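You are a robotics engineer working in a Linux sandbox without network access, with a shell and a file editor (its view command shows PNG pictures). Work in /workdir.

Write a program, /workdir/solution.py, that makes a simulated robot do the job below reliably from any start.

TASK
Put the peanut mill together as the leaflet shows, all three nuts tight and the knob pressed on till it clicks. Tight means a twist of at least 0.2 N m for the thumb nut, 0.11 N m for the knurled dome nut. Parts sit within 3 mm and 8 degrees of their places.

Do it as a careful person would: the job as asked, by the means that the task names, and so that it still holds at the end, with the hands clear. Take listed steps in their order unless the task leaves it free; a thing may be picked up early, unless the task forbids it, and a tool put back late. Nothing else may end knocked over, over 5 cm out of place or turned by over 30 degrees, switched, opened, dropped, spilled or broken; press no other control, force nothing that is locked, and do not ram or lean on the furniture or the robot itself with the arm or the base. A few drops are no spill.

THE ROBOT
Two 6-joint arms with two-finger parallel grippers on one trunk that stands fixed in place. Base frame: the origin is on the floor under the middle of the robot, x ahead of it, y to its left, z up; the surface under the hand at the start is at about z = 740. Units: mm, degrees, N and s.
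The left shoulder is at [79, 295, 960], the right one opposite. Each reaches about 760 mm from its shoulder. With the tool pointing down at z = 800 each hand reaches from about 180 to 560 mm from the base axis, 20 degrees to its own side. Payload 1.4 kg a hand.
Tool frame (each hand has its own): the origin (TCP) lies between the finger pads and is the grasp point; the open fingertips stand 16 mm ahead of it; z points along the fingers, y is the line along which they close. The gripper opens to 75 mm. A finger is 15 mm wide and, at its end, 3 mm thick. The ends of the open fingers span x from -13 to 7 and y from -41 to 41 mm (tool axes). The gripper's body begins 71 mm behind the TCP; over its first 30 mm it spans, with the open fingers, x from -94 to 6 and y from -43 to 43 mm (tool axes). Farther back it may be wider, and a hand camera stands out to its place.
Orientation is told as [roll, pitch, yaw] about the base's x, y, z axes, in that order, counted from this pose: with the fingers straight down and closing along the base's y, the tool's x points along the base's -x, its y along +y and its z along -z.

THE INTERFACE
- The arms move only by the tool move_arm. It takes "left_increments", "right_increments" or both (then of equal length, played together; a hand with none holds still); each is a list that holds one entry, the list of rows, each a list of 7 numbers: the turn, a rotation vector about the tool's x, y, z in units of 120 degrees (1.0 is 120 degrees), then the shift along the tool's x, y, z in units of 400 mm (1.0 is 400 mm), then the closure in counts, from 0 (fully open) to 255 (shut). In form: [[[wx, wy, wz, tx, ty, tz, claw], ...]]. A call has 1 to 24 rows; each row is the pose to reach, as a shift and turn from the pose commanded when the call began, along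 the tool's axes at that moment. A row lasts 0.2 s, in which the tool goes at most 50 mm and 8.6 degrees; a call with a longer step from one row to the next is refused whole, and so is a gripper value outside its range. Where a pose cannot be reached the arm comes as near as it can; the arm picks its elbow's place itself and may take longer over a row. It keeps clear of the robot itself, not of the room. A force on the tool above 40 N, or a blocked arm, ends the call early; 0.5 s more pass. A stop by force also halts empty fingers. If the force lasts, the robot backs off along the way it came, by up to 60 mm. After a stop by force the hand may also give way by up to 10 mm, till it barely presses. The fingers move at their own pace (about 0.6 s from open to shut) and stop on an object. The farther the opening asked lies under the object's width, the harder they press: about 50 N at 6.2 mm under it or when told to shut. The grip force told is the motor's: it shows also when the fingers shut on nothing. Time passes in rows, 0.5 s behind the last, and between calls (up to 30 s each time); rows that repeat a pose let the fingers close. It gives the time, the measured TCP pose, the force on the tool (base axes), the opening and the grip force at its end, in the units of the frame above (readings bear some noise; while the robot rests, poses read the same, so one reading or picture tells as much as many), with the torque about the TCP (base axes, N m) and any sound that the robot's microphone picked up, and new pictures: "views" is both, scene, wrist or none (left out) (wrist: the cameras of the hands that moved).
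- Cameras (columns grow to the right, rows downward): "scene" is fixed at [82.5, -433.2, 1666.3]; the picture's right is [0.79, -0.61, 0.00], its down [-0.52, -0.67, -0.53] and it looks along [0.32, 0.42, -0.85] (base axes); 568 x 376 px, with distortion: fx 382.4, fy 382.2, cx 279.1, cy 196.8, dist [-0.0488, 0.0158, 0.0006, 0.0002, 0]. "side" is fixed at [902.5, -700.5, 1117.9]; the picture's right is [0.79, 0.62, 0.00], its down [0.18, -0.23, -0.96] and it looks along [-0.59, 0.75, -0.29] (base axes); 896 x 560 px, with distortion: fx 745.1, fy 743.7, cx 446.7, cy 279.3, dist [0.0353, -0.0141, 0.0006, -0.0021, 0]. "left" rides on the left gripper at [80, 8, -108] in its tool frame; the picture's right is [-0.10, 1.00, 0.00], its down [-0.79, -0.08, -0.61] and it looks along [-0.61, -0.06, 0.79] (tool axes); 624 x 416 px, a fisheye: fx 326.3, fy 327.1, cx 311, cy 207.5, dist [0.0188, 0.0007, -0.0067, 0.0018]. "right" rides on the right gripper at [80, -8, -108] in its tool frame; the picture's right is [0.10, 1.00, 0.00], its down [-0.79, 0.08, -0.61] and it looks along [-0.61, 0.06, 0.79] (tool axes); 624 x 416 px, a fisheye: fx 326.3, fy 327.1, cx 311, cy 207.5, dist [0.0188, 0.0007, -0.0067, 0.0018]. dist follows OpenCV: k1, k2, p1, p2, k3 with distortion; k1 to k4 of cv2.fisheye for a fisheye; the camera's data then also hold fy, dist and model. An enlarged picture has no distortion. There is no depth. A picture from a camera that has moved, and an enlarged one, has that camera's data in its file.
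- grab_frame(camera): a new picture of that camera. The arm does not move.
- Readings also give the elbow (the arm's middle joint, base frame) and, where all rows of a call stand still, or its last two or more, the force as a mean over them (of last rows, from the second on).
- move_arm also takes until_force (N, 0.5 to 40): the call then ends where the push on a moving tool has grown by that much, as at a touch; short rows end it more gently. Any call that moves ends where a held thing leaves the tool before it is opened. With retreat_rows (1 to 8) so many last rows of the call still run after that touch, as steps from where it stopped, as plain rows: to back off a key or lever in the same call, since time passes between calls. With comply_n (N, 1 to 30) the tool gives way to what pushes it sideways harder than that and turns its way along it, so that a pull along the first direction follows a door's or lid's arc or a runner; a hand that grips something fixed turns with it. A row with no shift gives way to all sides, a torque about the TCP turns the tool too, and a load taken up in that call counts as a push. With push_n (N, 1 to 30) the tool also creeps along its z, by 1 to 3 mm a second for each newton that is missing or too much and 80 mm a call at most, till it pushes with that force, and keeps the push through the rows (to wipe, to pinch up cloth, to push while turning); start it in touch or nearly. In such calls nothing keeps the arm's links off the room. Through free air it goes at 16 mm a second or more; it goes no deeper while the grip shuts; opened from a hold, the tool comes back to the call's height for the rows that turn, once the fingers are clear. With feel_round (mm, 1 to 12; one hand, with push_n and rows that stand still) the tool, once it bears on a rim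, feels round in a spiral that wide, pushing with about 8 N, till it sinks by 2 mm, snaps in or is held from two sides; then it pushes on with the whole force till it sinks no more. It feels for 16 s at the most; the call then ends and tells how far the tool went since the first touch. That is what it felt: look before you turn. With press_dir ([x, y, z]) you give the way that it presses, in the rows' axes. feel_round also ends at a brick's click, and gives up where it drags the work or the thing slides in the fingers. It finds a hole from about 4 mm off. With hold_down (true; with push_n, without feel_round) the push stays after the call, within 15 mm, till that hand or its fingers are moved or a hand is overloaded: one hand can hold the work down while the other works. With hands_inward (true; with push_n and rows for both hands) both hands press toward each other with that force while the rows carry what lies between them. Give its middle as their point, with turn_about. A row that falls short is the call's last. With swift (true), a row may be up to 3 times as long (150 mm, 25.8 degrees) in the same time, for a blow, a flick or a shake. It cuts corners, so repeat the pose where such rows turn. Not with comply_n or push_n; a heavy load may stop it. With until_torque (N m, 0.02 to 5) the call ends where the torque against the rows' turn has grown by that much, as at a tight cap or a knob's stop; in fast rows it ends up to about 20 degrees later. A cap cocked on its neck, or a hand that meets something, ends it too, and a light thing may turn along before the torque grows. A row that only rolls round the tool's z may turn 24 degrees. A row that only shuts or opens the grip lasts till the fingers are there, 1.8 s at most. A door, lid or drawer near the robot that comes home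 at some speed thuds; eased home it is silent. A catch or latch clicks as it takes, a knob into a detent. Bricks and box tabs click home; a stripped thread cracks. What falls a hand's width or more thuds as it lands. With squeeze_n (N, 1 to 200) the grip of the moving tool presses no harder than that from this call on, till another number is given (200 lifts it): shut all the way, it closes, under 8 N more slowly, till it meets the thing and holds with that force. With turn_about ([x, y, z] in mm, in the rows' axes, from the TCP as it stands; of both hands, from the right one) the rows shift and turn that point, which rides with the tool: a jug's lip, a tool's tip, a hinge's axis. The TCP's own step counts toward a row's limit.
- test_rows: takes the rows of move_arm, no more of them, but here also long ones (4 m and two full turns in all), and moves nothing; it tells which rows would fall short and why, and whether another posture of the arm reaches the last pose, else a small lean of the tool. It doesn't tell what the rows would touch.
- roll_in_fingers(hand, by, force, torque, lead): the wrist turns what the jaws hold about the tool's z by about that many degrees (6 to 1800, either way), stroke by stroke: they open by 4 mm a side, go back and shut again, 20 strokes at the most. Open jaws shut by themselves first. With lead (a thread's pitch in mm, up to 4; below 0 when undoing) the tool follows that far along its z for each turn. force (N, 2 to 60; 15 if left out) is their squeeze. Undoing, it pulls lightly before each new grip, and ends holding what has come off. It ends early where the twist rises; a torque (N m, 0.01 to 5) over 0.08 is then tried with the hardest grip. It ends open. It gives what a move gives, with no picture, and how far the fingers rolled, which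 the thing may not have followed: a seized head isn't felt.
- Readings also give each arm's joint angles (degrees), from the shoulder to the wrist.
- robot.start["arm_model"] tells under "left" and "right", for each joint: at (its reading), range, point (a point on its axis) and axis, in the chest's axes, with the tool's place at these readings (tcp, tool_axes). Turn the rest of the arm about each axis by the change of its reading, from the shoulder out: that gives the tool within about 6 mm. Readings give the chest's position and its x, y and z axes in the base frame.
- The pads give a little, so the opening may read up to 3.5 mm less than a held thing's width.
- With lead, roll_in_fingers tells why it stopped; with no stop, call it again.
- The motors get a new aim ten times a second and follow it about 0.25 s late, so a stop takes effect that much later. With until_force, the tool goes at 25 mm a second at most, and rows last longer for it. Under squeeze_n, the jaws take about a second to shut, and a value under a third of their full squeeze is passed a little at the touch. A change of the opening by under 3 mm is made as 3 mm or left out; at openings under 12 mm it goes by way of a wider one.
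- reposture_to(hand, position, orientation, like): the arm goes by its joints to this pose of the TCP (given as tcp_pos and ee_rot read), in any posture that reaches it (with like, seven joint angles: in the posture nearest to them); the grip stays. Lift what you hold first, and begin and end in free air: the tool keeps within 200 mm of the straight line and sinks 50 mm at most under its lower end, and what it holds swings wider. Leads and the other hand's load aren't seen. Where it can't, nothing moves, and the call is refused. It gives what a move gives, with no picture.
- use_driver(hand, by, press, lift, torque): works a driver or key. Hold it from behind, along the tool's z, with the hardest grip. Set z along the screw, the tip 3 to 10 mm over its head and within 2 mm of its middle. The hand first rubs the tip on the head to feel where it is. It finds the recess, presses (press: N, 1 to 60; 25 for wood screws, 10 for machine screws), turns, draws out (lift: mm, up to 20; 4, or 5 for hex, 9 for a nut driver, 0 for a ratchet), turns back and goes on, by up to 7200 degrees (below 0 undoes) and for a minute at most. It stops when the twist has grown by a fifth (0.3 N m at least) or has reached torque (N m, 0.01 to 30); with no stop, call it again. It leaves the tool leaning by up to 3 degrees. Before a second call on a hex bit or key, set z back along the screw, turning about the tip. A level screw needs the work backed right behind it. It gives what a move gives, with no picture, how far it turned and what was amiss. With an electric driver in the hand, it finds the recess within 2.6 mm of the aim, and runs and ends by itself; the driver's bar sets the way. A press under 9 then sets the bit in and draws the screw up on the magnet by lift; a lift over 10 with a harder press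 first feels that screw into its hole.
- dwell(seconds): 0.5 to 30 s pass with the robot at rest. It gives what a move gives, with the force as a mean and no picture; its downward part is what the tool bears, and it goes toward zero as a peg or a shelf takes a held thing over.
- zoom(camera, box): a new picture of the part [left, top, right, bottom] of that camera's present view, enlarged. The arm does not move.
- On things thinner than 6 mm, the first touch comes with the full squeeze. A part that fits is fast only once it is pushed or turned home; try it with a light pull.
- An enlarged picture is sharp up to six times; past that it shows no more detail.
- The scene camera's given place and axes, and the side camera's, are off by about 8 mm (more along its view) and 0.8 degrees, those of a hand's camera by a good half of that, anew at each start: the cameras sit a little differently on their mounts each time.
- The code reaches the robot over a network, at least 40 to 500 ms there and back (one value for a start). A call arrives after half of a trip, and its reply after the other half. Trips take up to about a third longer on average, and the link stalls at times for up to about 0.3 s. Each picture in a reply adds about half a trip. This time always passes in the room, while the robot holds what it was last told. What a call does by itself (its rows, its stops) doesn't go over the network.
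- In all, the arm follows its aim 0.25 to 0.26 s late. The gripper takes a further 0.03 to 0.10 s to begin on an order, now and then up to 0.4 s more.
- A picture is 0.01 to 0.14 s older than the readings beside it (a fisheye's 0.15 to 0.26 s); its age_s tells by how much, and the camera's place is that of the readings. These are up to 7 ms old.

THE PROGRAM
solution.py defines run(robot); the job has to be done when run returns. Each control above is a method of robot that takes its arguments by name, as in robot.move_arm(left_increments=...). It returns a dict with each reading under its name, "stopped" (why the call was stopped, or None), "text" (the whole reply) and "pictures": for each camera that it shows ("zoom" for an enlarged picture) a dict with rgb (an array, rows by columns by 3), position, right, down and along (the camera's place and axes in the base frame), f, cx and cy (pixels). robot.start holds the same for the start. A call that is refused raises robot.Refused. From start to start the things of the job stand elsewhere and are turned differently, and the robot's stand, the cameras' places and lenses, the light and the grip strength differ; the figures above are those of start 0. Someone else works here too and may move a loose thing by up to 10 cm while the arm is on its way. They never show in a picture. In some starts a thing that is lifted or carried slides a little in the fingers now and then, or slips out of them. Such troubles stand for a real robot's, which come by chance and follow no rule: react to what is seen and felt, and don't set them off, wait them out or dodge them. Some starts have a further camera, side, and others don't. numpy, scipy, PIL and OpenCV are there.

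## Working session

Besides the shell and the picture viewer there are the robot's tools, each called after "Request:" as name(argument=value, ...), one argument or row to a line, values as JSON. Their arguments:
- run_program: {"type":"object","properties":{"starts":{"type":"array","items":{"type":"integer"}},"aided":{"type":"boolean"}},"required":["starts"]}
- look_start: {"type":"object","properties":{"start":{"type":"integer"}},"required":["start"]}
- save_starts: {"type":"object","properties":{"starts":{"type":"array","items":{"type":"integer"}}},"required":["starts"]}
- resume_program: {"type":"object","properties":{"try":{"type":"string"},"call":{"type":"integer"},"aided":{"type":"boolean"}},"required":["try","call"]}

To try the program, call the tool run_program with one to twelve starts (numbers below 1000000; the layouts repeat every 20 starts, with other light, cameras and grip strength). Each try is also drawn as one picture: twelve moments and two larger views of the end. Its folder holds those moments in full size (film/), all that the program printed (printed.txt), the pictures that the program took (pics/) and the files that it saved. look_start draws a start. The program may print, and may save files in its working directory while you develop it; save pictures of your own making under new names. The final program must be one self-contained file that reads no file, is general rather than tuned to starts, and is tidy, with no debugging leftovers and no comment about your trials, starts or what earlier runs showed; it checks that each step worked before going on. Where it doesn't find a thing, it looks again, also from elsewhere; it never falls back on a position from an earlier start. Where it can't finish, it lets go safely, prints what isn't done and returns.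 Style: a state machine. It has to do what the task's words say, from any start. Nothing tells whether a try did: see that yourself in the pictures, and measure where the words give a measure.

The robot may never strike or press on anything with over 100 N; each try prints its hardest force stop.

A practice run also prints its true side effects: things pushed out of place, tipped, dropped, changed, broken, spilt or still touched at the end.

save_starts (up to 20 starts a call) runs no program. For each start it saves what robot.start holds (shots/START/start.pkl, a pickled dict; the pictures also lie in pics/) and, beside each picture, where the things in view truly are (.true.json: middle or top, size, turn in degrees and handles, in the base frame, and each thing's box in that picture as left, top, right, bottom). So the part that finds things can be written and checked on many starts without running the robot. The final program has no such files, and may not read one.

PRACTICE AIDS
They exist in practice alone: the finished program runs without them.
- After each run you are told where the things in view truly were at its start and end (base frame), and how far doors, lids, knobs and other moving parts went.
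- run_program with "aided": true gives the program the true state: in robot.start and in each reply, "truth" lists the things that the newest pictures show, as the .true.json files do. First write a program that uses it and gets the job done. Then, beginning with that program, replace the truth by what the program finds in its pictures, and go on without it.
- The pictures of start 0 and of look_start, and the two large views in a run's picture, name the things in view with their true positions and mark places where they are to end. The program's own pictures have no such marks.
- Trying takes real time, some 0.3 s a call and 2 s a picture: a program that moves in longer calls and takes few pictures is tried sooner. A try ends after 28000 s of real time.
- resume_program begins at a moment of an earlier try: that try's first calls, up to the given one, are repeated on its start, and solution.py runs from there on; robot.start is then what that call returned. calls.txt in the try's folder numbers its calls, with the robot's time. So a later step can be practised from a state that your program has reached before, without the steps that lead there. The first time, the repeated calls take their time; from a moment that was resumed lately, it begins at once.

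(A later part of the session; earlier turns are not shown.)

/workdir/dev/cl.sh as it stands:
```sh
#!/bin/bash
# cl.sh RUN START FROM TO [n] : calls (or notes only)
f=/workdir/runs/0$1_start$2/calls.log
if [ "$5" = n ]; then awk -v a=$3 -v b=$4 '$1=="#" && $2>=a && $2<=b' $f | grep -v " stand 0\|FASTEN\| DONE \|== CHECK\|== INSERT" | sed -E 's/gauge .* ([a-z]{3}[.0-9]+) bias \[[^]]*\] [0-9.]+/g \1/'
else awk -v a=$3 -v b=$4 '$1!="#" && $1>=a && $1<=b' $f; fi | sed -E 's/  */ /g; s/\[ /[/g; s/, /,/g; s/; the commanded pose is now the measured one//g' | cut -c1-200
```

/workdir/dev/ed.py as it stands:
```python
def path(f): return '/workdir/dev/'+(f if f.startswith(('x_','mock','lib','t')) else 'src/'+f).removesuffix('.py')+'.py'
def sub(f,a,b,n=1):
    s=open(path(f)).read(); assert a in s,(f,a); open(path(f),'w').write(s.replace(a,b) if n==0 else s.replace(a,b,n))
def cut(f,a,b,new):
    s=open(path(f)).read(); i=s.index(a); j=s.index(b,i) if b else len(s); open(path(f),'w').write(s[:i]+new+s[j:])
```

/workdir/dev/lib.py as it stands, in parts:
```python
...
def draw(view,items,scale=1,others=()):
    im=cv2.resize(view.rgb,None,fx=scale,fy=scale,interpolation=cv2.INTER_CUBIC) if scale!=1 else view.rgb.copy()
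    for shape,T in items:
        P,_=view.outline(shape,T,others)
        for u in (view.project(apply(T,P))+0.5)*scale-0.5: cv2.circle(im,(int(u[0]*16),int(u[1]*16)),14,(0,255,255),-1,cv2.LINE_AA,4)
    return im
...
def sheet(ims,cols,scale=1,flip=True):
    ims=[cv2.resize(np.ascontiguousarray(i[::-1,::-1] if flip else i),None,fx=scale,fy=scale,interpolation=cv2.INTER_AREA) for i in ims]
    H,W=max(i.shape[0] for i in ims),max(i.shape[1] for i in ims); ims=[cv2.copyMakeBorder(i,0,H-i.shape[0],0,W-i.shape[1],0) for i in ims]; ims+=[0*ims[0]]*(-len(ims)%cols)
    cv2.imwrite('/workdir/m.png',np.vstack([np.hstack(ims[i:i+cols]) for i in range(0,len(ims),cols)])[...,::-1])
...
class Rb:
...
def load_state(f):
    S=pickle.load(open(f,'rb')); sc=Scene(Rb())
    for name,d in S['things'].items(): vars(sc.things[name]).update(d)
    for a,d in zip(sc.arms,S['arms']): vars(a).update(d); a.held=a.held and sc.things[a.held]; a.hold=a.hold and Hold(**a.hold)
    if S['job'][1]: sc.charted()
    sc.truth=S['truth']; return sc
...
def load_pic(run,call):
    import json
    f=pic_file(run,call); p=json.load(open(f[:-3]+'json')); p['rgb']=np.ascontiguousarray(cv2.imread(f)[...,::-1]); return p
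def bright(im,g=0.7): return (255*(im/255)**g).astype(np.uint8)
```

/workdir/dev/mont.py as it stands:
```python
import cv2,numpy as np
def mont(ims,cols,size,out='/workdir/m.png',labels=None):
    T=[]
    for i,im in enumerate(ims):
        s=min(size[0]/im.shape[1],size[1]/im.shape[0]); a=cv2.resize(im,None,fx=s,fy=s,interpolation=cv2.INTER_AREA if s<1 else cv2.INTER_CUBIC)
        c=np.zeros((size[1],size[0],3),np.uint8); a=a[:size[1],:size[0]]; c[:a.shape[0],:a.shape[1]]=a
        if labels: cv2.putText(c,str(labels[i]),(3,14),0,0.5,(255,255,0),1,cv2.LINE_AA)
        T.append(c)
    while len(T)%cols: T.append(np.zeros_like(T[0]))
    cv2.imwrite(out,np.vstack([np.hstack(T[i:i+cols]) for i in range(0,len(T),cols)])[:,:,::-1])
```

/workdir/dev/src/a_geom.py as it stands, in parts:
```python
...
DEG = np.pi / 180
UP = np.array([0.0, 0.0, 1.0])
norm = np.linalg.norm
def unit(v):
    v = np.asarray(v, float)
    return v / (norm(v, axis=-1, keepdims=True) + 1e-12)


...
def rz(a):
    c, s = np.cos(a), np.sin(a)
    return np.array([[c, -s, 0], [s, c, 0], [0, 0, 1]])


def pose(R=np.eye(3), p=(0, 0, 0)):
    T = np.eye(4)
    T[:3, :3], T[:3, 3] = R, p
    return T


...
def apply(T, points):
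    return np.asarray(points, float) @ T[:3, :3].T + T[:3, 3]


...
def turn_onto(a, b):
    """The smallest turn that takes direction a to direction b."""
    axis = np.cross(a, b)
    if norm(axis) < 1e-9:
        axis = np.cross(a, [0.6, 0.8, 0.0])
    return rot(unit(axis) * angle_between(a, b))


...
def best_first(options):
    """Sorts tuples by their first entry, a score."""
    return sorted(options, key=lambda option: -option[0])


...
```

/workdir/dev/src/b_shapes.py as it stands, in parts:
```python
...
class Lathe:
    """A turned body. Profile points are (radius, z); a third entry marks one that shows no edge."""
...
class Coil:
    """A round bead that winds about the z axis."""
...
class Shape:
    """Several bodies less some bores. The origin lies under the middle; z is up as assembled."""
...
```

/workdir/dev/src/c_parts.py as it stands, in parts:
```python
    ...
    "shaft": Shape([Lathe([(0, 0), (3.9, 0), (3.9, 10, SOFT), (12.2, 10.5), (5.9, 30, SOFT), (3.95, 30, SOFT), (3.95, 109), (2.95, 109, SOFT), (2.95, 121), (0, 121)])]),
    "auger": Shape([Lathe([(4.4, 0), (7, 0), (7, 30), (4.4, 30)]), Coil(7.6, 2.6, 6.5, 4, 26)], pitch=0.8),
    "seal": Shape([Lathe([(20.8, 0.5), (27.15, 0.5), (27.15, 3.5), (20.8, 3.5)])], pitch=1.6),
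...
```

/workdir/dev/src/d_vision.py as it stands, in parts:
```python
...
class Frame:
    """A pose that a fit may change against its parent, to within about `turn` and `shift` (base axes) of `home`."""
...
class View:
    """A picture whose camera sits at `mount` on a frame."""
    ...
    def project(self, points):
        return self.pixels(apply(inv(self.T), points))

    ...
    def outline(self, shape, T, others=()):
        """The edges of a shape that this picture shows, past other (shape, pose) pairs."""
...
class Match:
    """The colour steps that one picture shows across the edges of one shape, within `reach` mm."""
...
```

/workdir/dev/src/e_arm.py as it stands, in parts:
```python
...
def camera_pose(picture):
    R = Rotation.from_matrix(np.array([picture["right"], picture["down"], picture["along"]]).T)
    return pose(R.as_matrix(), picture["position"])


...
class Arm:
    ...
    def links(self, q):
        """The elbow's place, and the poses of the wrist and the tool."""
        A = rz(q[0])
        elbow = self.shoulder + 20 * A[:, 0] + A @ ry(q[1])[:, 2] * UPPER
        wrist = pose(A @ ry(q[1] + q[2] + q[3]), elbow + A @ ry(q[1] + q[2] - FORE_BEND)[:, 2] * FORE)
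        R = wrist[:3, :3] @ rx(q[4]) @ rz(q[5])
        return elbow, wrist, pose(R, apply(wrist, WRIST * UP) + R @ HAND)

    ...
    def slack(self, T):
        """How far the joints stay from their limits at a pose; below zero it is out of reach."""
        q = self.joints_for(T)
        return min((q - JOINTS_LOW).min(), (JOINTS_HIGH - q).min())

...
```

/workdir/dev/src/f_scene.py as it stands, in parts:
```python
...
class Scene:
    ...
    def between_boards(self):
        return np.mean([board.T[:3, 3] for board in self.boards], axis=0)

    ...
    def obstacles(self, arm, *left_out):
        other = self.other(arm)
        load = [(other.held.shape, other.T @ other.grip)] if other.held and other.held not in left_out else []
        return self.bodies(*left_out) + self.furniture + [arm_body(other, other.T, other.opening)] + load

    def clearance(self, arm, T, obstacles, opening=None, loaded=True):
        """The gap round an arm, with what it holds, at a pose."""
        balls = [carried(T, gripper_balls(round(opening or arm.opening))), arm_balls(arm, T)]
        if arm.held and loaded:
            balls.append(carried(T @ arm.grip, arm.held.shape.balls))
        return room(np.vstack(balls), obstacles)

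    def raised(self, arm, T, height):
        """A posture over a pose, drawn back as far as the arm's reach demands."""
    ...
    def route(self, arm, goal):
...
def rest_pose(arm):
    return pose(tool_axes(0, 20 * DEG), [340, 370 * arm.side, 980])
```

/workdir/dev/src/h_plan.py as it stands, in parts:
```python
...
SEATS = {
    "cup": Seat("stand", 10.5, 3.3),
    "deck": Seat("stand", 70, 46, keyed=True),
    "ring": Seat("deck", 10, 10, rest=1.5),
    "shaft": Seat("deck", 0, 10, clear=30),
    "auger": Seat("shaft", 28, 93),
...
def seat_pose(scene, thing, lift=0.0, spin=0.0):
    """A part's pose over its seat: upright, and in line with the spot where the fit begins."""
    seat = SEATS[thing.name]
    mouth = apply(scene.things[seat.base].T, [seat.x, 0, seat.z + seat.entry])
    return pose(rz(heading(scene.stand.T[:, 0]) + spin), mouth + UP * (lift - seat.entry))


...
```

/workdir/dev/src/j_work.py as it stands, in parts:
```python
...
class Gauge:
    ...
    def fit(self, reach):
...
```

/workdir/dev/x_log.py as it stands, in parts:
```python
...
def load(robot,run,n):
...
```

View /workdir/m.png

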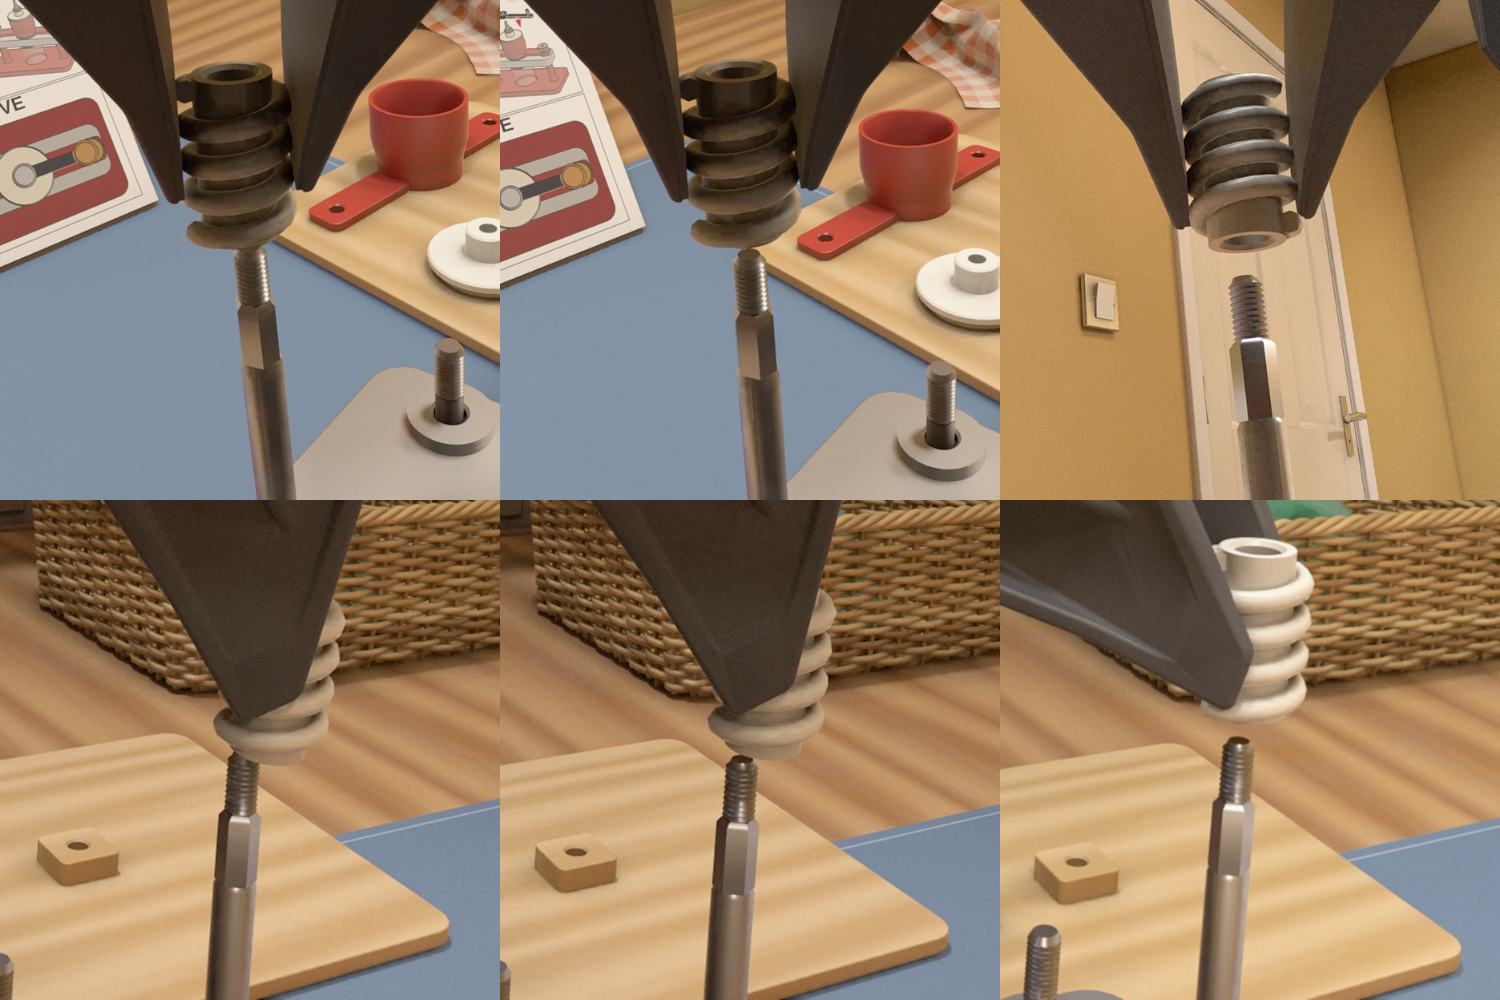

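```bash
cd /workdir/dev; cat > t26.py <<'E'
from lib import *
def model(core,bore,R,bead,lead,z0): return Shape([Lathe([(bore,0),(core,0),(core,30),(bore,30)]),Coil(R,bead,lead,z0,30-z0)],pitch=0.8)
# (start, call, top centre, bottom centre) in the 500 px flipped picture
G=[(65,468,(232,73),(243,225)),(62,481,(230,95),(247,240)),(62,482,(260,49),(255,211))]
V=[]
for s,c,a,b in G:
    p=load_pic(f'023_start{s}',c); v=View(p,Frame(camera_pose(p))); k=v.size[0]/500
    ray=lambda u:v.T[:3,:3]@unit([((500-u[0])*k-p['cx'])/p['f'],((500-u[1])*k-p['cy'])/p['f'],1])
    ra,rb=ray(a),ray(b); ha,hb=ra/norm(ra[:2]),rb/norm(rb[:2]); d=30/(ha[2]-hb[2]); A,B=v.T[:3,3]+ha*d,v.T[:3,3]+hb*d
    V.append([v,pose(turn_onto(UP,A-B),B)]); print(d)
def sc(v,sh,T):
    P,t=v.outline(sh,T); m=Match(v,Frame(T),P,t,1.0); return (m.strength*np.exp(-.5*(m.found/0.2)**2)).max(1).mean()
def best(v,sh,T):
    f=Frame(T,2*DEG,2,pivot=apply(T,sh.middle)); fit([v],[(sh,f)],(1.2,0.7,0.5)); return sc(v,sh,f.T),f.T
x=np.array([6.5,4.4,7.8,2.2,7.5,2.2]); sh=model(*x)
for e in V:
    R=best_first(best(e[0],sh,e[1]@pose(rz(a*DEG))) for a in range(0,360,20)); e[1]=R[0][1]; print([round(r[0],2) for r in R[:5]])
def total(x):
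    sh=model(*x); R=[best(v,sh,T) for v,T in V]; return np.mean([r[0] for r in R]),R
cur,_=total(x)
for st in(0.4,0.2,0.2,0.1,0.1,0.05):
    for i in range(6):
        for sg in(1,-1):
            y=x.copy(); y[i]+=sg*st
            if i==3: y[2]-=sg*st
            s,R=total(y)
            if s>cur:
                cur,x=s,y
                for e,r in zip(V,R): e[1]=r[1]
    print(st,round(cur,3),x)
sh=model(*x); ims=[]
for v,T in V:
    v.rgb=bright(v.rgb); im=draw(v,[(sh,T)],2); u=(v.project(apply(T,sh.middle))*2).astype(int); im=cv2.copyMakeBorder(im,300,300,300,300,0); ims.append(im[u[1]+20:u[1]+580,u[0]+100:u[0]+500])
sheet(ims,3)
E
python3 t26.py
```

```text
141.48285135722057
145.35213431335941
258.90305321247484
[np.float64(0.54), np.float64(0.54), np.float64(0.53), np.float64(0.52), np.float64(0.51)]
[np.float64(0.57), np.float64(0.54), np.float64(0.54), np.float64(0.54), np.float64(0.53)]
[np.float64(0.41), np.float64(0.4), np.float64(0.39), np.float64(0.39), np.float64(0.39)]
0.4 0.591 [6.9 4.8 7.8 2.2 7.1 2.2]
0.2 0.646 [7.1 5.  8.  2.2 7.1 2.4]
0.2 0.679 [7.3 5.2 8.2 2.2 7.1 2.6]
0.1 0.697 [7.3 5.2 8.3 2.2 7.1 2.6]
0.1 0.716 [7.4 5.2 8.4 2.2 7.1 2.7]
0.05 0.726 [7.45 5.25 8.45 2.2  7.05 2.75]
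```

View /workdir/m.png

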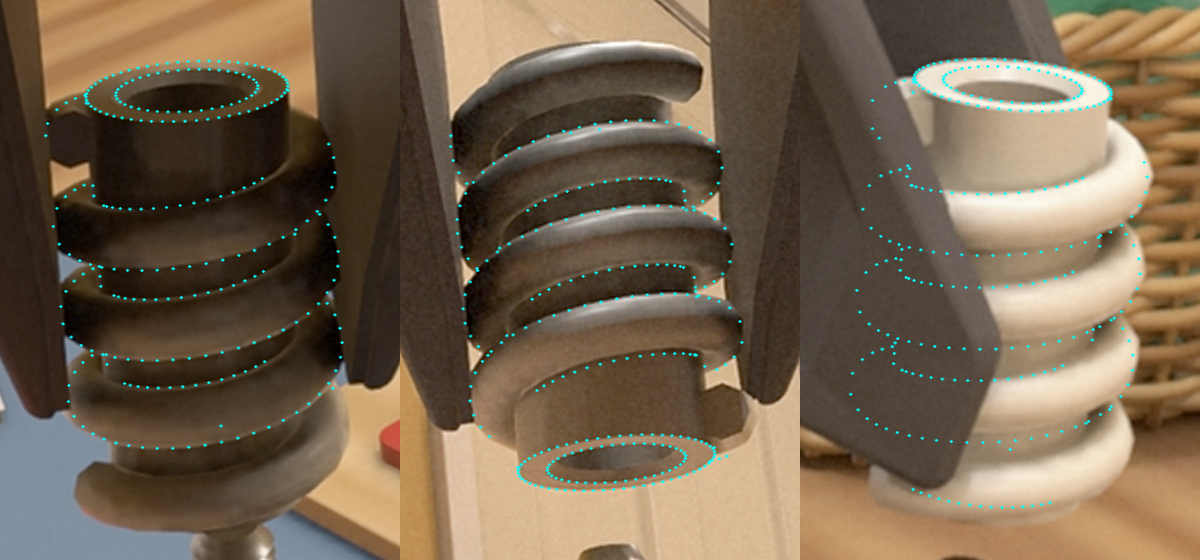

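```bash
cd /workdir/dev; sed -i 's/x=np.array(\[6.5,4.4,7.8,2.2,7.5,2.2\])/x=np.array([7,4.4,8,2,6.5,2.])/; s/(243,225)/(243,236)/; s/(230,95)/(230,84)/; s/(255,211)/(255,214)/' t26.py; python3 t26.py
```

```text
131.37501796928996
134.5346894911305
254.20680536108662
[np.float64(0.77), np.float64(0.72), np.float64(0.65), np.float64(0.59), np.float64(0.58)]
[np.float64(0.74), np.float64(0.68), np.float64(0.66), np.float64(0.65), np.float64(0.62)]
[np.float64(0.46), np.float64(0.46), np.float64(0.45), np.float64(0.45), np.float64(0.43)]
0.4 0.717 [7.  4.8 8.  2.  6.5 2. ]
0.2 0.728 [6.8 4.8 8.  2.  6.5 1.8]
0.2 0.73 [6.8 5.  8.  2.  6.5 1.8]
0.1 0.73 [6.8 5.  8.  2.  6.5 1.8]
0.1 0.73 [6.8 5.  8.  2.  6.5 1.8]
0.05 0.733 [6.85 4.95 8.   2.   6.5  1.8 ]
```

View /workdir/m.png

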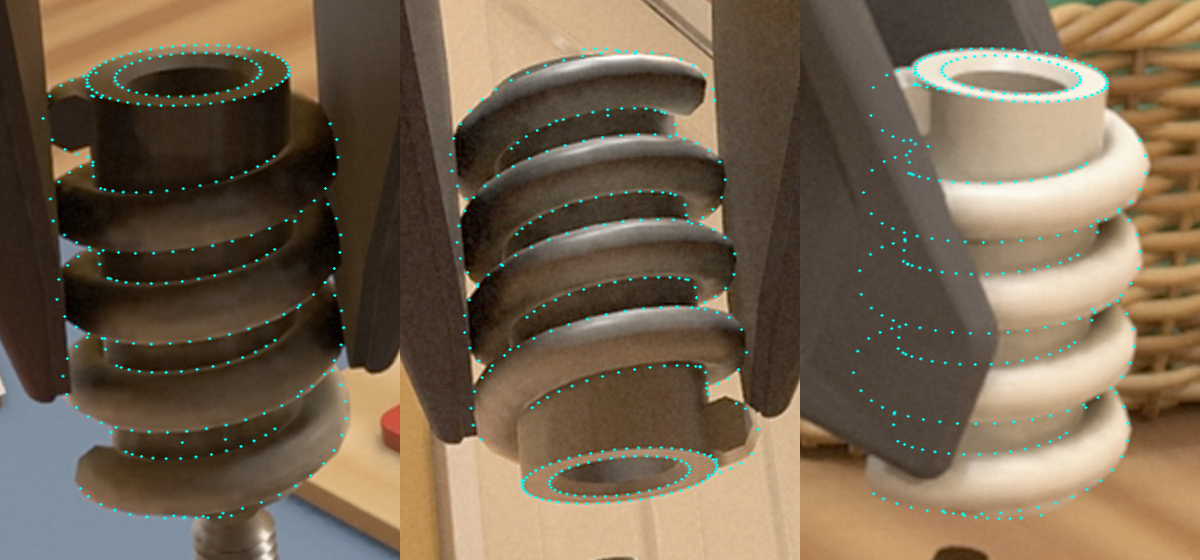

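```bash
cd /workdir/dev; python3 - <<'E'
from ed import *
sub('c_parts','Shape([Lathe([(4.4, 0), (7, 0), (7, 30), (4.4, 30)]), Coil(7.6, 2.6, 6.5, 4, 26)], pitch=0.8)','Shape([Lathe([(4.6, 0.2), (7, 0.2), (7, 29.8), (4.6, 29.8)]), Coil(8, 2, 6.5, 2, 28)], pitch=0.8)')
E
./cl.sh 23 73 481 700 n | cut -c1-170 | head -50; cat ../runs/023_start75/printed.txt | head; head -5 ../runs/023_start75/calls.log | cut -c1-200
```

```text
# 481 g sha.96
# 481 seated auger True 0.82 [0.15 0.11 -0.61] [-0.76 -0.95] [429,0,853] yaw -104 tilt 180 z [838,868]
# 481 == PICK seal t 745 cpu 102
# 481 plan seal left score 8.8 open 70.3 tilt 40 q [29. 19. 142. -5. 34. 59.] rest 3 
# 486 close seal 0.98 [358. 390.19 759.63] [371,389,760] yaw -89 tilt 0 z [758,762]
# 492 grip seal 33.5
# 503 g sea.73 rel [-3. 8.52 118.92] lean [-0.07 1.11] yaw 44.3 [370,388,760] yaw -90 tilt 0 z [758,762]
# 510 g sea.68 rel [8.87 4.55 15.69] lean [25.14 3.55] yaw 40.0 [370,388,760] yaw -90 tilt 0 z [758,762]
# 516 g sea.73 rel [4.81 2.74 15.21] lean [-3.08 -4.43] yaw 46.7 [370,388,760] yaw -90 tilt 0 z [758,762]
# 522 g sea.76 rel [3.26 -0.02 13.62] lean [0.67 -3.07] yaw 47.2 [370,388,760] yaw -90 tilt 0 z [758,762]
# 532 g sea.75 rel [1.37 2.94 9.24] lean [1.28 0.3 ] yaw 43.9 [370,388,760] yaw -90 tilt 0 z [758,762]
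# 538 g sea.60 rel [4.12 0.99 12.78] lean [0.4 -3.25] yaw 44.0 [370,388,760] yaw -90 tilt 0 z [758,762]
# 544 g sea.84 rel [-7.37 2.38 9.02] lean [-0.18 -0.55] yaw 37.6 [370,388,760] yaw -90 tilt 0 z [758,762]
# 551 g aug.77
# 551 seated seal False 0.72 [0.5 0.09 -3.48] [-0.57 -0.01] [370,388,760] yaw -90 tilt 0 z [758,762]
# 556 g aug.51
# 558 g aug.69
# 558 seated seal False 0.74 [0.49 1.31 -3.81] [-0.54 -1.45] [370,388,760] yaw -90 tilt 0 z [758,762]
# 558 TROUBLE the seal does not sit in its place
# 558 == RECOVER seal t 844 cpu 118
# 563 == PICK seal t 854 cpu 118
# 563 TROUBLE no hand can take the seal
# 563 == RECOVER seal t 854 cpu 122
# 567 == PICK seal t 864 cpu 122
# 567 TROUBLE no hand can take the seal
# 567 == RECOVER seal t 864 cpu 128
# 571 == PICK seal t 876 cpu 128
# 571 TROUBLE no hand can take the seal
2 CALIBRATE: no free way for the left arm
3 CALIBRATE: no free way for the left arm
4 CALIBRATE: no free way for the left arm
5 CALIBRATE: no free way for the left arm
calls 5 cpu 1
# 0 == CALIBRATE cup t 0 cpu 1
1 1.9 r park>travel>sweep 6 [343.4, -371.1, 978.2] [-0.1, -19.9, -0.2] F [-2.6, 0.0, -2.2] M [-0.04, -0.03, 0.09] 74.9 0.0  
2 3.1 r park>travel>sweep 1 [343.4, -371.1, 978.2] [-0.1, -20.0, -0.2] F [-0.3, 0.3, 0.1] M [0.0, 0.01, 0.03] 74.9 0.1  
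# 2 TROUBLE no free way for the left arm
# 2 == RECOVER cup t 3 cpu 1
```

```bash
cd /workdir/dev; cat src/i_find.py
```

```text
# ----------------------------------------------------------------------------
# Finding things.
# ----------------------------------------------------------------------------

# The leans, in degrees about their x axes, at which things may come to rest.
LEANS = {
    "cup": (0, 90, 13, 180), "deck": (0, 180, 90), "ring": (0, 22, 90), "shaft": (0, 95), "auger": (0, 90, 25),
    "seal": (0, 14), "hopper": (0, 17, -17, 87, 180), "nut": (0, 38, 20, 55, 90, 130, 155, 180),
    "lid": (0, 19, 143, 180), "spacer": (0, 28, 90), "crank": (0, 72, -72, 90, -90, 35, -35, 180),
    "dome": (0, 28, 60, 90, 150, 180), "knob": (0, 82, 20, 180),
}
# Directions to look from at one attempt after the other: degrees off the shoulder's line and off the vertical.
VIEWPOINTS = (0, 45), (14, 38), (-14, 52), (22, 55), (-22, 35)
# The agreement that proves a thing found is less for those whose edges show poorly.
SURE = {"deck": 0.73, "auger": 0.77}
# Lightness, redness and blueness against those of the boards, and their spreads.
BOARD_TINT = (5.12, 0.24, -0.38)
TINTS = {
    "stand": (-0.46, 0.69, 0.24, 0.3, 0.15, 0.12), "cup": (-0.25, 0.0, 0.06, 0.15, 0.05, 0.07),
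    "deck": (-0.14, -0.07, 0.17, 0.2, 0.05, 0.08), "ring": (-0.8, -0.03, 0.14, 0.3, 0.07, 0.12),
    "shaft": (-0.7, -0.02, 0.1, 0.28, 0.06, 0.1), "auger": (0.05, -0.14, 0.23, 0.27, 0.06, 0.08),
    "seal": (-0.35, -0.44, 0.65, 0.2, 0.12, 0.12), "hopper": (-0.75, 0.63, 0.11, 0.22, 0.15, 0.09),
    "nut": (-0.68, 0.14, -0.52, 0.3, 0.09, 0.2), "lid": (0.31, -0.19, 0.3, 0.22, 0.05, 0.06),
    "spacer": (-0.41, -0.59, -0.14, 0.22, 0.16, 0.08), "crank": (-0.85, -0.06, 0.22, 0.26, 0.07, 0.11),
    "dome": (-0.38, -0.01, 0.1, 0.28, 0.08, 0.11), "knob": (-0.54, 0.16, -0.16, 0.28, 0.06, 0.08),
}


def grain_of(shape):
    return max(shape.radius / 28, 1.1)


def attitudes(kind, lean):
    """Rotations that cover all headings at one lean."""
    shape, slant = SHAPES[kind], abs(np.sin(lean))
    span = np.pi if kind in ("stand", "deck", "hopper") and slant < 0.01 else 2 * np.pi
    count = 1 + int(span * shape.radius * (slant if shape.round else 1) / (3.2 * grain_of(shape)))
    spins = np.arange(4 if kind == "auger" else 1) * np.pi / 2
    return [rz(span * k / count) @ rx(lean) @ rz(spin) for k, spin in product(range(count), spins)]


def mask_hands(view):
    """Marks the hand in a picture as blind, which is cheaper than tracing rays past it."""
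    balls = carried(inv(view.mount), gripper_balls(round(FULL_OPENING))[:-13])
    for pixel, ball in zip(view.pixels(balls[:, :3]), balls):
        cv2.circle(view.blind, pixel.round().astype(int), int((ball[3] + 2.5) * view.f / norm(ball[:3])), 1, -1)
    view.hands = []
    return view


def tints(view, points):
    """Lightness, redness and blueness at points, and whether the picture shows them."""
    pixels = view.project(points)
    return view.sample(pixels) @ np.array([[1 / 3, 1, 0], [1 / 3, -1, -1], [1 / 3, 0, 1]]), view.shows(pixels)


def commonness(colours, seen):
    """How densely the colours that are seen crowd round each of them."""
    cell = np.array([0.08, 0.025, 0.03])
    bins = tuple(np.clip(colours / cell + [24, 40, 40], 0, [39, 79, 79]).astype(int).transpose(2, 0, 1))
    counts = np.zeros((40, 80, 80), np.float32)
    np.add.at(counts, bins, seen)
    return ndimage.gaussian_filter(counts, 1.0)[bins] / (seen.sum() + 1) / cell.prod()


class Chart:
    """The colours on a part of the table, as several pictures show them."""

    CELL = 2.0
    HEIGHTS = {"shaft": 27, "cup": 36}  # at which tall things show their colours best

    def __init__(self, views, boards, centre, reach):
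        self.views, self.whites = views, []
        self.points = (shift_grid((*reach, 0), self.CELL) + [*centre[:2], TABLE]).reshape(2 * int(reach[1] / self.CELL) + 1, -1, 3)
        wood = np.array([apply(board.T, shift_grid((100, 130, 0), 8) + 9 * UP) for board in boards])
        for view in views:
            white, shown = tints(view, wood) if boards else (None, np.zeros(1))
            self.whites.append(np.median(white[shown], axis=0) if shown.sum() > 100 else BOARD_TINT)

    def candidates(self, kind):
        """The places whose colour speaks most for a kind of thing: (likeness, point)."""
        mean, spread = np.reshape(TINTS[kind], (2, 3))
        points, total, weight = self.points + self.HEIGHTS.get(kind, 16) * UP, 0.0, 0.25
        for view, white in zip(self.views, self.whites):
            colours, seen = tints(view, points)
            trust = seen * (300 / norm(points - view.T[:3, 3], axis=-1)) ** 2
            own = np.exp(-0.5 * np.sum(((colours - white - mean) / spread) ** 2, -1)) / (15.7 * spread.prod())
            total, weight = total + trust * own / (own + 4 * commonness(colours - white, seen) + 0.3), weight + trust
        blur = np.prod((SHAPES[kind].high - SHAPES[kind].low)[:2]) ** 0.5 / 3.2 / self.CELL
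        likeness = ndimage.gaussian_filter(total / weight, blur, mode="constant")
        peaks = likeness == ndimage.maximum_filter(likeness, int(4 * blur) + 3)
        peaks &= np.pad(np.ones(np.subtract(peaks.shape, 8), bool), 4)
        return best_first(zip(likeness[peaks], points[peaks]))


def recognise(views, kind, point, lean, grain):
    """Rough matches for a kind of thing near a point, best first: (score, pose)."""
    shape = SHAPES[kind]
    poses = [resting(shape, R, point) for R in attitudes(kind, lean * DEG)]
    reach = 14 + 0.3 * np.ptp(apply(poses[0], shape.creases[0])[:, :2], axis=0).max()
    return search(views, shape, poses, (reach, reach, 12), grain, down=True)


def swivelled(shape, T, size):
    """A pose, and the ones next to it in which the shape's ends have moved sideways by up to `size` mm."""
    return [about(apply(T, shape.middle), rz(way / shape.radius)) @ T for way in np.linspace(-size, size, 5)]


def sharpened(views, shape, T, neighbours):
    """A rough match, improved step by step: (score, pose)."""
    for size in np.geomspace(3.2 * grain_of(shape), 1.8, 2 + (shape.radius > 35)):
        score, T = search(views, shape, neighbours(shape, T, size), size, np.clip(size / 4, 0.7, 1.5))[0]
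    return score, T


def glance(scene, arm, target, turn, zenith, distance, radius=None):
    """Goes to look at a target, `turn` degrees off the line from the shoulder and `zenith` degrees off the vertical."""
    target = np.array(target, float)
    look_from(scene, arm, target, heading(target - arm.shoulder) + turn * DEG, zenith * DEG, distance)
    scene.robot.dwell(seconds=0.5)
    return snap(scene, arm, target, radius, play=()) if radius else mask_hands(snap(scene, arm, play=()))


def stand_near(view, point, reach):
    """The best match for the stand within reach of a point: (score, pose)."""
    shape = SHAPES["stand"]
    poses = [pose(R, [point[0], point[1], TABLE]) for R in attitudes("stand", 0)]
    rough = search([view], shape, poses, (reach, reach, 0), 4.0, down=True)[:3]
    return best_first(search([view], shape, swivelled(shape, T, 9), (16, 16, 0), 1.8)[0] for _, T in rough)[0]


def spot_stand(view):
    """The best match for the stand in a picture of the table: (score, pose)."""
    chart = Chart([view], [], WORKPLACE, (260, 300))
    return best_first([stand_near(view, point, 60) for _, point in chart.candidates("stand")[:5]])[0]


def sight_stand(scene, arm, sightings, attempt):
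    """Finds the stand, looks at it from all round, and calibrates the arms with each new sighting."""
    if not sightings:
        score, T = spot_stand(glance(scene, arm, WORKPLACE, *VIEWPOINTS[attempt % len(VIEWPOINTS)], 400))
        if score < 0.15:
            raise Trouble("the stand is not to be seen")
        scene.stand.T = T
    for turn, zenith, distance in (0, 45, 330), (35, 45, 300), (20, 60, 280), (-20, 60, 280), (-35, 45, 300), (0, 32, 300):
        doubt = 45 if any(s.arm is arm for s in sightings) else 90
        view = glance(scene, arm, apply(scene.stand.T, 35 * UP), turn, zenith, distance, 90 + doubt)
        sighting = Sighting(arm, view, scene.stand, doubt)
        if sighting.agreement > 0.7:
            sightings.append(sighting)
            scene.stand.T = calibrate_arms(scene.arms, sightings)
        elif not sightings:
            raise Trouble("what looked like the stand is not it")
    if sum(s.arm is arm and gap(s.stand_pose(), scene.stand.T)[0] < 6 for s in sightings) < 5:
        raise Trouble(f"the {arm.name} camera's views of the stand do not agree")


def find_board(views, board, side):
    poses = [pose(rz(yaw * DEG), WORKPLACE + [0, 300 * side, 0]) for yaw in range(-135, -44, 3)]
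    frame = Frame(search(views, board.shape, poses, (160, 160, 0), 4.0, down=True)[0][1], np.array([0, 0, 4]) * DEG, [8, 8, 0])
    if agreement(fit(views, [(board.shape, frame)], (6, 3, 2))) < 0.42:
        raise Trouble(f"the {board.name} is not to be seen")
    board.T = frame.T


def survey(scene, arm, attempt):
    """Charts an arm's half of the table, from other places and farther out at each attempt."""
    board, (turn, zenith) = scene.things[arm.name + " board"], VIEWPOINTS[attempt % len(VIEWPOINTS)]
    views = [glance(scene, arm, WORKPLACE + [-70, y * arm.side, 0], turn, zenith - 12, 340) for y in (170, 300, 430)]
    find_board(views, board, arm.side)
    wide = 1 + 0.5 * min(attempt, 2)
    for x, y in (-1, 1), (1, 1), (1, -1), (-1, -1):
        target = board.T[:3, 3] + [80 * x, 100 * y * arm.side * wide, 0]
        views.append(glance(scene, arm, target, -turn - 20 * y * arm.side, 38 + 5 * x, 320))
    return Chart(views, [board], board.T[:3, 3] + [10, 0, 0], (195 + 50 * (wide - 1), 230 * wide))


def suspects(scene, chart, thing):
    """The free places on a chart where a thing may be, the likeliest first."""
    def free(point):
        spots = [(shape, apply(inv(T), point)) for shape, T in scene.bodies(*scene.boards)]
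        return all(shape.distance(spot) > 1 and norm(spot - shape.middle) > 14 for shape, spot in spots)

    peaks = [(likeness, point) for likeness, point in chart.candidates(thing.kind)[:40] if free(point)]
    return [point for likeness, point in peaks if likeness > 0.4 * peaks[0][0]]


def grounded(scene, shape, T):
    """A measured pose, set level if it nearly is, and onto the table or board if it nearly rests there."""
    if abs(T[2, 2]) > np.cos(2.5 * DEG):
        T = about(apply(T, shape.middle), turn_onto(T[:3, 2], UP * T[2, 2] + 1e-6)) @ T
    points = apply(T, shape.rim)
    height = room(np.c_[points, np.zeros(len(points))], [(board.shape, board.T) for board in scene.boards if board.T is not None])
    return shifted(T, -height * UP) if height < 3 else T


def measure(views, kind, point, others):
    """The pose of a thing near a point that fits enlarged pictures best: (agreement, pose)."""
    shape, reckoned, results = SHAPES[kind], [view.frame.T for view in views], []
    usual, *rivals = [match for lean in LEANS[kind] for match in recognise(views, kind, point, lean, max(shape.radius / 30, 0.6))[:2]]
    for rank, (_, rough) in enumerate([usual] + best_first(rivals)[:7]):
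        for neighbours in (swivelled, nudged):
            for view, place in zip(views, reckoned):
                view.frame.__init__(place, *PLAY)
            score, T = refined(views, shape, sharpened(views, shape, rough, neighbours)[1], (2.5, 1.5, 1), others)
            edges = sum(len(view.outline(shape, T)[0]) for view in views)
            results.append((edges * (score - 0.6) if score > 0.6 else score - 1, score, T))
        if rank > 1 and best_first(results)[0][1] > 0.9:
            break
    return best_first(results)[0][1:]


def inspect(scene, arm, thing, point, attempt=0):
    """Measures a thing near a point from two sides. Returns whether it is there."""
    turn, zenith = VIEWPOINTS[attempt % len(VIEWPOINTS)]
    first = 32 * np.sign(wrap(heading(arm.T[:, 1]) - np.pi / 2 - heading(point - arm.shoulder)) + 1e-6)
    views = [glance(scene, arm, point, turn + aside, zenith, 320, 1.3 * thing.shape.radius + 28) for aside in (first, -first)]
    score, T = measure(views, thing.kind, point, scene.bodies(thing, *scene.boards))
    thing.T = grounded(scene, thing.shape, T) if score > SURE.get(thing.kind, 0.83) else None
    return thing.T is not None


def find_things(scene, arm, things, attempt):
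    """Looks for things on an arm's half of the table."""
    scene.park()
    chart = survey(scene, arm, attempt)
    for thing in things:
        for point in suspects(scene, chart, thing)[:5]:
            if inspect(scene, arm, thing, point, attempt):
                break


def locate_stand(scene, arm, moved=False):
    """Checks where the stand is, with all that is on it, and looks round for it if it has moved."""
    stand, mill = scene.stand, scene.mill
    for tried, (turn, zenith) in enumerate(VIEWPOINTS):
        view = glance(scene, arm, apply(stand.T, 40 * UP), turn - 10 * arm.side, zenith + 8, 400, 240 if moved else 150)
        if moved:
            T = stand_near(view, stand_near(view, stand.middle, 130)[1][:3, 3], 20)[1]
            T = T if T[:, 0] @ stand.T[:, 0] > 0 else T @ pose(rz(np.pi))
        else:
            T = search([view], stand.shape, [stand.T], (15, 15, 0), 2.0, scene.bodies(stand))[0][1]
        view.frame.__init__(view.frame.T, *PLAY)
        base = Frame(T, np.array([0, 0, 4]) * DEG, [8, 8, 0])
        placed = [(thing.shape, Frame(T @ inv(stand.T) @ thing.T, parent=base)) for thing in mill]
        if agreement(fit([view], placed, (6, 3, 1.5), scene.bodies(*mill)), placed[0][1]) > 0.83 - 0.03 * tried:
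            for thing, (_, frame) in zip(mill, placed):
                thing.T = frame.T
            return
        moved = True
    raise Trouble("the stand is not where it was")
```

```bash
cd /workdir/runs; for s in 60 61 66 69 73 74 77; do n=$(grep -m1 "grip seal" 023_start$s/notes.log | awk '{print $2}'); echo "S$s $(grep -m1 'plan seal' 023_start$s/notes.log | cut -c1-70) $(grep -m1 'close seal' 023_start$s/notes.log|cut -c1-60)"; [ -n "$n" ] && ../dev/cl.sh 23 $s $((n-2)) $((n+9)) | sed -E 's/ F \[.*M \[[^]]*\]//' | grep " l " | cut -c1-150; done
```

```text
S60 # 618 plan seal left score 9.4 open 70.3 tilt 35 q [ 27.  21. 136.   3 # 622 close seal 0.99 [363.29 389.52 759.59] [375, 387, 760]
626 911.9 l pick>settle>line 2 [372.8,395.3,774.0] [2.8,-37.2,-39.5] 70.5 0.1 
627 912.9 l pick>settle>line 2 [373.6,395.5,774.6] [2.8,-37.2,-39.5] 70.5 0.0 
628 914.1 l pick>grip_on>jaws 2 squeeze_n=200.0 [375.6,396.5,776.2] [3.3,-37.1,-39.4] 35.8 6.3 
629 915.3 l pick>pick>line 8 [372.1,394.7,789.6] [2.5,-36.7,-39.3] 34.9 1.9 stopped in row 4 (left hand): the held thing left the tool stopped in row 
630 916.3 l _w>recover>relax 2 [371.8,395.0,789.2] [2.4,-36.7,-39.2] 34.9 2.3 
637 929.3 l hover>travel>sweep 24 [438.4,23.8,960.9] [-0.7,-36.6,-34.9] 34.9 2.0 
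S61 # 545 plan seal left score 10.5 open 70.3 tilt 35 q [ 29.  30. 120.    # 549 close seal 1.0 [426.73 437.75 759.46] [425, 437, 760] 
553 878.7 l pick>settle>line 2 [418.4,442.8,772.4] [-0.3,-34.9,-26.5] 70.7 0.1 
554 879.8 l pick>settle>line 2 [419.6,443.6,772.5] [-0.2,-35.0,-26.6] 70.7 0.0 
555 881.1 l pick>grip_on>jaws 2 squeeze_n=200.0 [419.5,443.8,772.3] [-0.2,-35.0,-26.5] 35.1 2.5 
556 883.3 l pick>pick>line 8 [417.5,443.2,800.4] [-0.8,-34.7,-26.2] 35.1 1.5 
563 897.4 l hover>travel>sweep 24 [405.0,42.5,971.0] [-2.8,-37.1,-31.4] 35.1 1.2 
S66 # 560 plan seal left score 9.8 open 70.3 tilt 35 q [ 13.  25. 132.  -5 # 565 close seal 0.99 [418.9  339.27 759.73] [425, 337, 760]
570 1066.2 l pick>settle>line 2 [425.3,341.4,775.2] [2.5,-37.2,-34.1] 70.8 0.1 
571 1067.5 l pick>settle>line 2 [424.4,341.4,774.9] [2.2,-37.0,-33.8] 70.8 0.1 
572 1069.1 l pick>grip_on>jaws 2 squeeze_n=200.0 [424.5,341.9,774.9] [2.5,-37.0,-33.9] 35.2 2.2 
573 1071.6 l pick>pick>line 8 [423.4,341.0,804.4] [2.1,-36.8,-33.7] 35.0 2.0 
580 1086.8 l hover>travel>sweep 24 [452.3,85.8,1012.5] [0.7,-35.3,-38.4] 35.0 1.9 
581 1089.7 l hover>travel>sweep 10 [410.9,-31.4,974.5] [-1.1,-37.2,-39.2] 35.0 2.1 
S69 # 686 plan seal left score 10.4 open 70.3 tilt 40 q [ 14.  31. 122.  - # 690 close seal 0.99 [472.99 339.46 759.39] [475, 337, 760]
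693 1008.5 l pick>settle>line 6 [474.7,340.6,774.8] [5.0,-41.2,-42.9] 69.8 0.1 
694 1009.6 l pick>settle>line 2 [474.6,341.4,774.8] [5.2,-41.2,-43.1] 69.8 0.0 
695 1011.5 l pick>grip_on>jaws 2 squeeze_n=200.0 [479.8,342.6,778.6] [6.0,-42.0,-43.3] 35.0 1.1 
696 1013.8 l pick>pick>line 8 [472.7,341.0,803.8] [4.5,-41.1,-42.5] 35.0 2.2 
700 1023.5 l hover>travel>sweep 24 [473.0,60.0,1007.5] [3.3,-40.5,-40.3] 35.0 1.7 
701 1025.8 l hover>travel>sweep 8 [448.0,-12.1,977.2] [1.8,-43.4,-38.2] 35.0 2.3 
S73 # 481 plan seal left score 8.8 open 70.3 tilt 40 q [ 29.  19. 142.  -5 # 486 close seal 0.98 [358.   390.19 759.63] [371, 389, 760]
490 766.2 l pick>settle>line 2 [365.7,398.3,775.4] [6.6,-40.4,-39.6] 70.2 0.1 
491 767.1 l pick>settle>line 2 [366.8,398.4,774.6] [6.7,-40.4,-39.7] 70.2 0.0 
492 768.5 l pick>grip_on>jaws 2 squeeze_n=200.0 [367.5,399.2,775.6] [7.0,-40.6,-39.7] 33.5 6.5 
493 770.7 l pick>pick>line 8 [366.0,398.8,804.8] [6.3,-40.4,-39.1] 33.3 0.1 
500 783.4 l hover>travel>sweep 23 [425.4,-6.7,978.2] [2.9,-44.2,-41.2] 33.3 0.1 
S74 # 536 plan seal left score 9.2 open 70.3 tilt 40 q [-23.  23. 136.   5 # 540 close seal 0.98 [376.04 239.23 759.73] [375, 237, 760]
589 1049.2 l pick>settle>line 2 [376.8,234.4,769.5] [-1.2,-34.3,-0.4] 70.1 0.1 stops so far: 1,the hardest at 40 N
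590 1050.3 l pick>settle>line 2 [375.4,234.6,768.9] [-1.2,-34.1,-0.4] 70.1 0.0 stops so far: 1,the hardest at 40 N
591 1051.9 l pick>grip_on>jaws 2 squeeze_n=200.0 [375.0,235.0,768.8] [-1.1,-34.0,-0.7] 35.4 1.4 stops so far: 1,the hardest at 40 N
592 1054.3 l pick>pick>line 8 [373.6,236.1,799.4] [-1.3,-33.9,-0.5] 35.4 2.1 stops so far: 1,the hardest at 40 N
596 1064.5 l hover>travel>sweep 23 [418.3,-92.4,971.4] [-2.1,-35.9,-54.3] 35.4 1.7 stops so far: 1,the hardest at 40 N
600 1069.7 l run>settle>line 2 [416.9,-97.6,964.9] [-1.5,-35.8,-54.8] 35.4 2.3 stops so far: 1,the hardest at 40 N
S77 # 557 plan seal left score 10.7 open 70.3 tilt 35 q [  2.  31. 121.  - # 561 close seal 0.99 [468.5  341.49 759.66] [475, 337, 760]
563 901.2 l pick>settle>line 2 [464.0,331.0,789.2] [-3.5,-34.5,33.3] 70.2 0.1 
564 903.0 l pick>settle>line 6 [474.3,337.7,772.0] [-3.4,-34.4,33.3] 70.2 0.0 
565 906.5 l pick>grip_on>jaws 2 squeeze_n=200.0 [478.7,337.6,774.0] [-3.9,-35.0,33.5] 35.3 1.2 
566 908.8 l pick>pick>line 8 [474.0,337.7,799.6] [-3.2,-34.1,33.1] 35.3 2.5 
573 921.9 l hover>travel>sweep 24 [472.4,40.2,1007.6] [-4.3,-35.4,-23.9] 35.3 2.0 
574 923.9 l hover>travel>sweep 7 [455.5,-4.6,971.9] [-4.3,-35.8,-32.5] 35.3 1.6 
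```

```bash
cd /workdir/dev; cat > t27.py <<'E'
from lib import *
for n in range(20):
    sc=Scene(Rb(n)); out=[]
    for a in sorted(sc.arms,key=lambda a:-a.T[2,3]):
        r=sc.route(a,rest_pose(a)); out.append(f"{a.name[0]} {a.T[:3,3].round()} sl {a.slack(a.T)/DEG:.0f} cl {sc.clearance(a,a.T,sc.obstacles(a)):.0f} {r and len(r)}")
        if r: a.read=a.links(r[-1])[2]
    print(n,*out,sep=' | ')
E
python3 t27.py; grep -n "no free way" ../runs/023_start{61,62,77}/notes.log; ./cl.sh 23 61 205 260 n | head -20
```

```text
0 | l [332. 214. 995.] sl 4 cl 40 1 | r [321. -91. 964.] sl 8 cl 40 1
1 | l [332. 211. 996.] sl 4 cl 40 1 | r [ 294. -413.  964.] sl 13 cl 40 1
2 | l [ 260.  466. 1005.] sl 3 cl -32 1 | r [ 263. -461.  966.] sl 12 cl 40 1
3 | r [ 207. -512.  999.] sl 5 cl 40 1 | l [296. 399. 962.] sl 12 cl 40 1
4 | r [ 210. -512.  965.] sl 12 cl 40 1 | l [297. 401. 964.] sl 12 cl 40 1
5 | r [ 260. -466. 1012.] sl 2 cl 40 1 | l [ 261.  459. 1010.] sl 2 cl -24 1
6 | r [ 347. -186.  965.] sl 9 cl 40 1 | l [264. 460. 964.] sl 12 cl -1 1
7 | r [ 333. -289.  966.] sl 10 cl 40 1 | l [292. 418. 964.] sl 12 cl 37 1
8 | r [ 365. -242.  965.] sl 9 cl 40 1 | l [320.  88. 964.] sl 7 cl 40 1
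9 | l [260. 463. 992.] sl 6 cl -25 1 | r [ 262. -463.  964.] sl 13 cl 40 1
10 | l [ 265.  458. 1001.] sl 4 cl -23 1 | r [ 257. -467.  963.] sl 13 cl 40 1
11 | r [ 256. -469. 1012.] sl 2 cl 40 1 | l [268. 455. 964.] sl 12 cl 2 1
12 | r [ 263. -457.  965.] sl 12 cl 40 1 | l [257. 468. 964.] sl 13 cl -3 1
13 | l [285. 173. 994.] sl 5 cl 40 1 | r [ 275. -438.  964.] sl 12 cl 40 1
14 | r [ 284. -273.  966.] sl 12 cl 40 1 | l [302. 392. 964.] sl 12 cl 40 1
15 | l [257. 472. 965.] sl 12 cl -5 None | r [ 267. -457.  964.] sl 12 cl 40 1
16 | r [ 260. -465.  964.] sl 12 cl 40 1 | l [262. 462. 964.] sl 12 cl -1 1
17 | r [ 254. -468. 1019.] sl 0 cl 40 1 | l [266. 454. 963.] sl 12 cl 4 1
18 | r [ 246. -484.  965.] sl 12 cl 40 1 | l [277. 443. 963.] sl 13 cl 13 1
19 | l [266. 455. 964.] sl 12 cl 2 1 | r [ 255. -470.  963.] sl 13 cl 40 1
../runs/023_start61/notes.log:40:# 233 TROUBLE no free way for the left arm
../runs/023_start61/notes.log:44:# 238 TROUBLE no free way for the left arm
../runs/023_start61/notes.log:48:# 243 TROUBLE no free way for the left arm
../runs/023_start62/notes.log:54:# 267 TROUBLE no free way for the left arm
../runs/023_start77/notes.log:58:# 295 TROUBLE no free way for the left arm
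# 208 grip stand's post 16.7
# 218 == PICK cup t 374 cpu 78
# 218 plan cup left score 10.7 open 68 tilt 35 q [28. 41. 101. 1. 4. 3.] rest 0.0 
# 221 close cup 0.94 [509.89 521.8 766.73] [508,520,767] yaw -15 tilt 0 z [740,794]
# 228 grip cup 50.8
# 233 TROUBLE no free way for the left arm
# 233 == RECOVER cup t 402 cpu 81
# 238 TROUBLE no free way for the left arm
# 238 == RECOVER cup t 411 cpu 82
# 243 TROUBLE no free way for the left arm
# 243 == RECOVER cup t 420 cpu 83
# 244 == SET_DOWN cup t 422 cpu 84
# 258 measure cup 0.96 [566. 174. 764.] lean 0 yaw -2 | [562,175,767] yaw -49 tilt 0 z [740,794]
# 258 == PICK cup t 447 cpu 85
# 258 plan cup left score 10.2 open 68 tilt 30 q [-10. 52. 77. 30. 23. 44.] rest 0.0 
```

```bash
cd /workdir/dev; cat > t28.py <<'E'
from lib import *
for s,n in((61,233),(62,267),(77,295)):
    f=f'/workdir/runs/023_start{s}/state_{n}.pkl'; sc=load_state(f); g=pickle.load(open(f,'rb'))['grasp']; a=sc.arms[0]; t=a.held; a.bias=np.eye(4)
    goal=seat_pose(sc,t,SEATS[t.name].hover+6,g['spin'])@g['tool']; ob=sc.obstacles(a)
    print(s,t.name,sc.between_boards.round(),'route',(r:=sc.route(a,goal)) and len(r))
    for T in(a.T,goal):
        print(' ',T[:3,3].round(),'sl',round(a.slack(T)/DEG),[(i,round(c)) for i,o in enumerate(ob) if (c:=sc.clearance(a,T,[o]))<20],len(ob),[h for h in range(800,1090,40) if sc.raised(a,T,h) is None])
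E
python3 t28.py
```

```text
61 cup [512.  73. 740.] route None
  [504. 519. 806.] sl 59 [] 20 []
  [409.  50. 813.] sl 41 [(0, 17)] 20 []
62 deck [600. -27. 740.] route None
  [698. 266. 781.] sl 7 [(0, 11), (1, 2), (2, 11), (3, 11), (4, 11), (5, 3), (6, 11), (7, 11), (8, 11), (9, 11), (10, 11), (11, 11), (12, 11), (13, 11), (14, 11), (15, 11), (16, 11), (17, 11), (18, 11), (19, 11)] 20 []
  [493.   0. 904.] sl 68 [] 20 []
77 deck [554. -25. 740.] route None
  [632. 278. 779.] sl 34 [(0, 10), (1, 1), (2, 10), (3, 10), (4, 10), (5, -2), (6, -5), (7, 10), (8, 10), (9, 10), (10, 10), (11, 10), (12, 10), (13, 10), (14, 10), (15, 10), (16, 10), (17, 10), (18, 10), (19, 10)] 20 []
  [444.  -2. 905.] sl 56 [] 20 []
```

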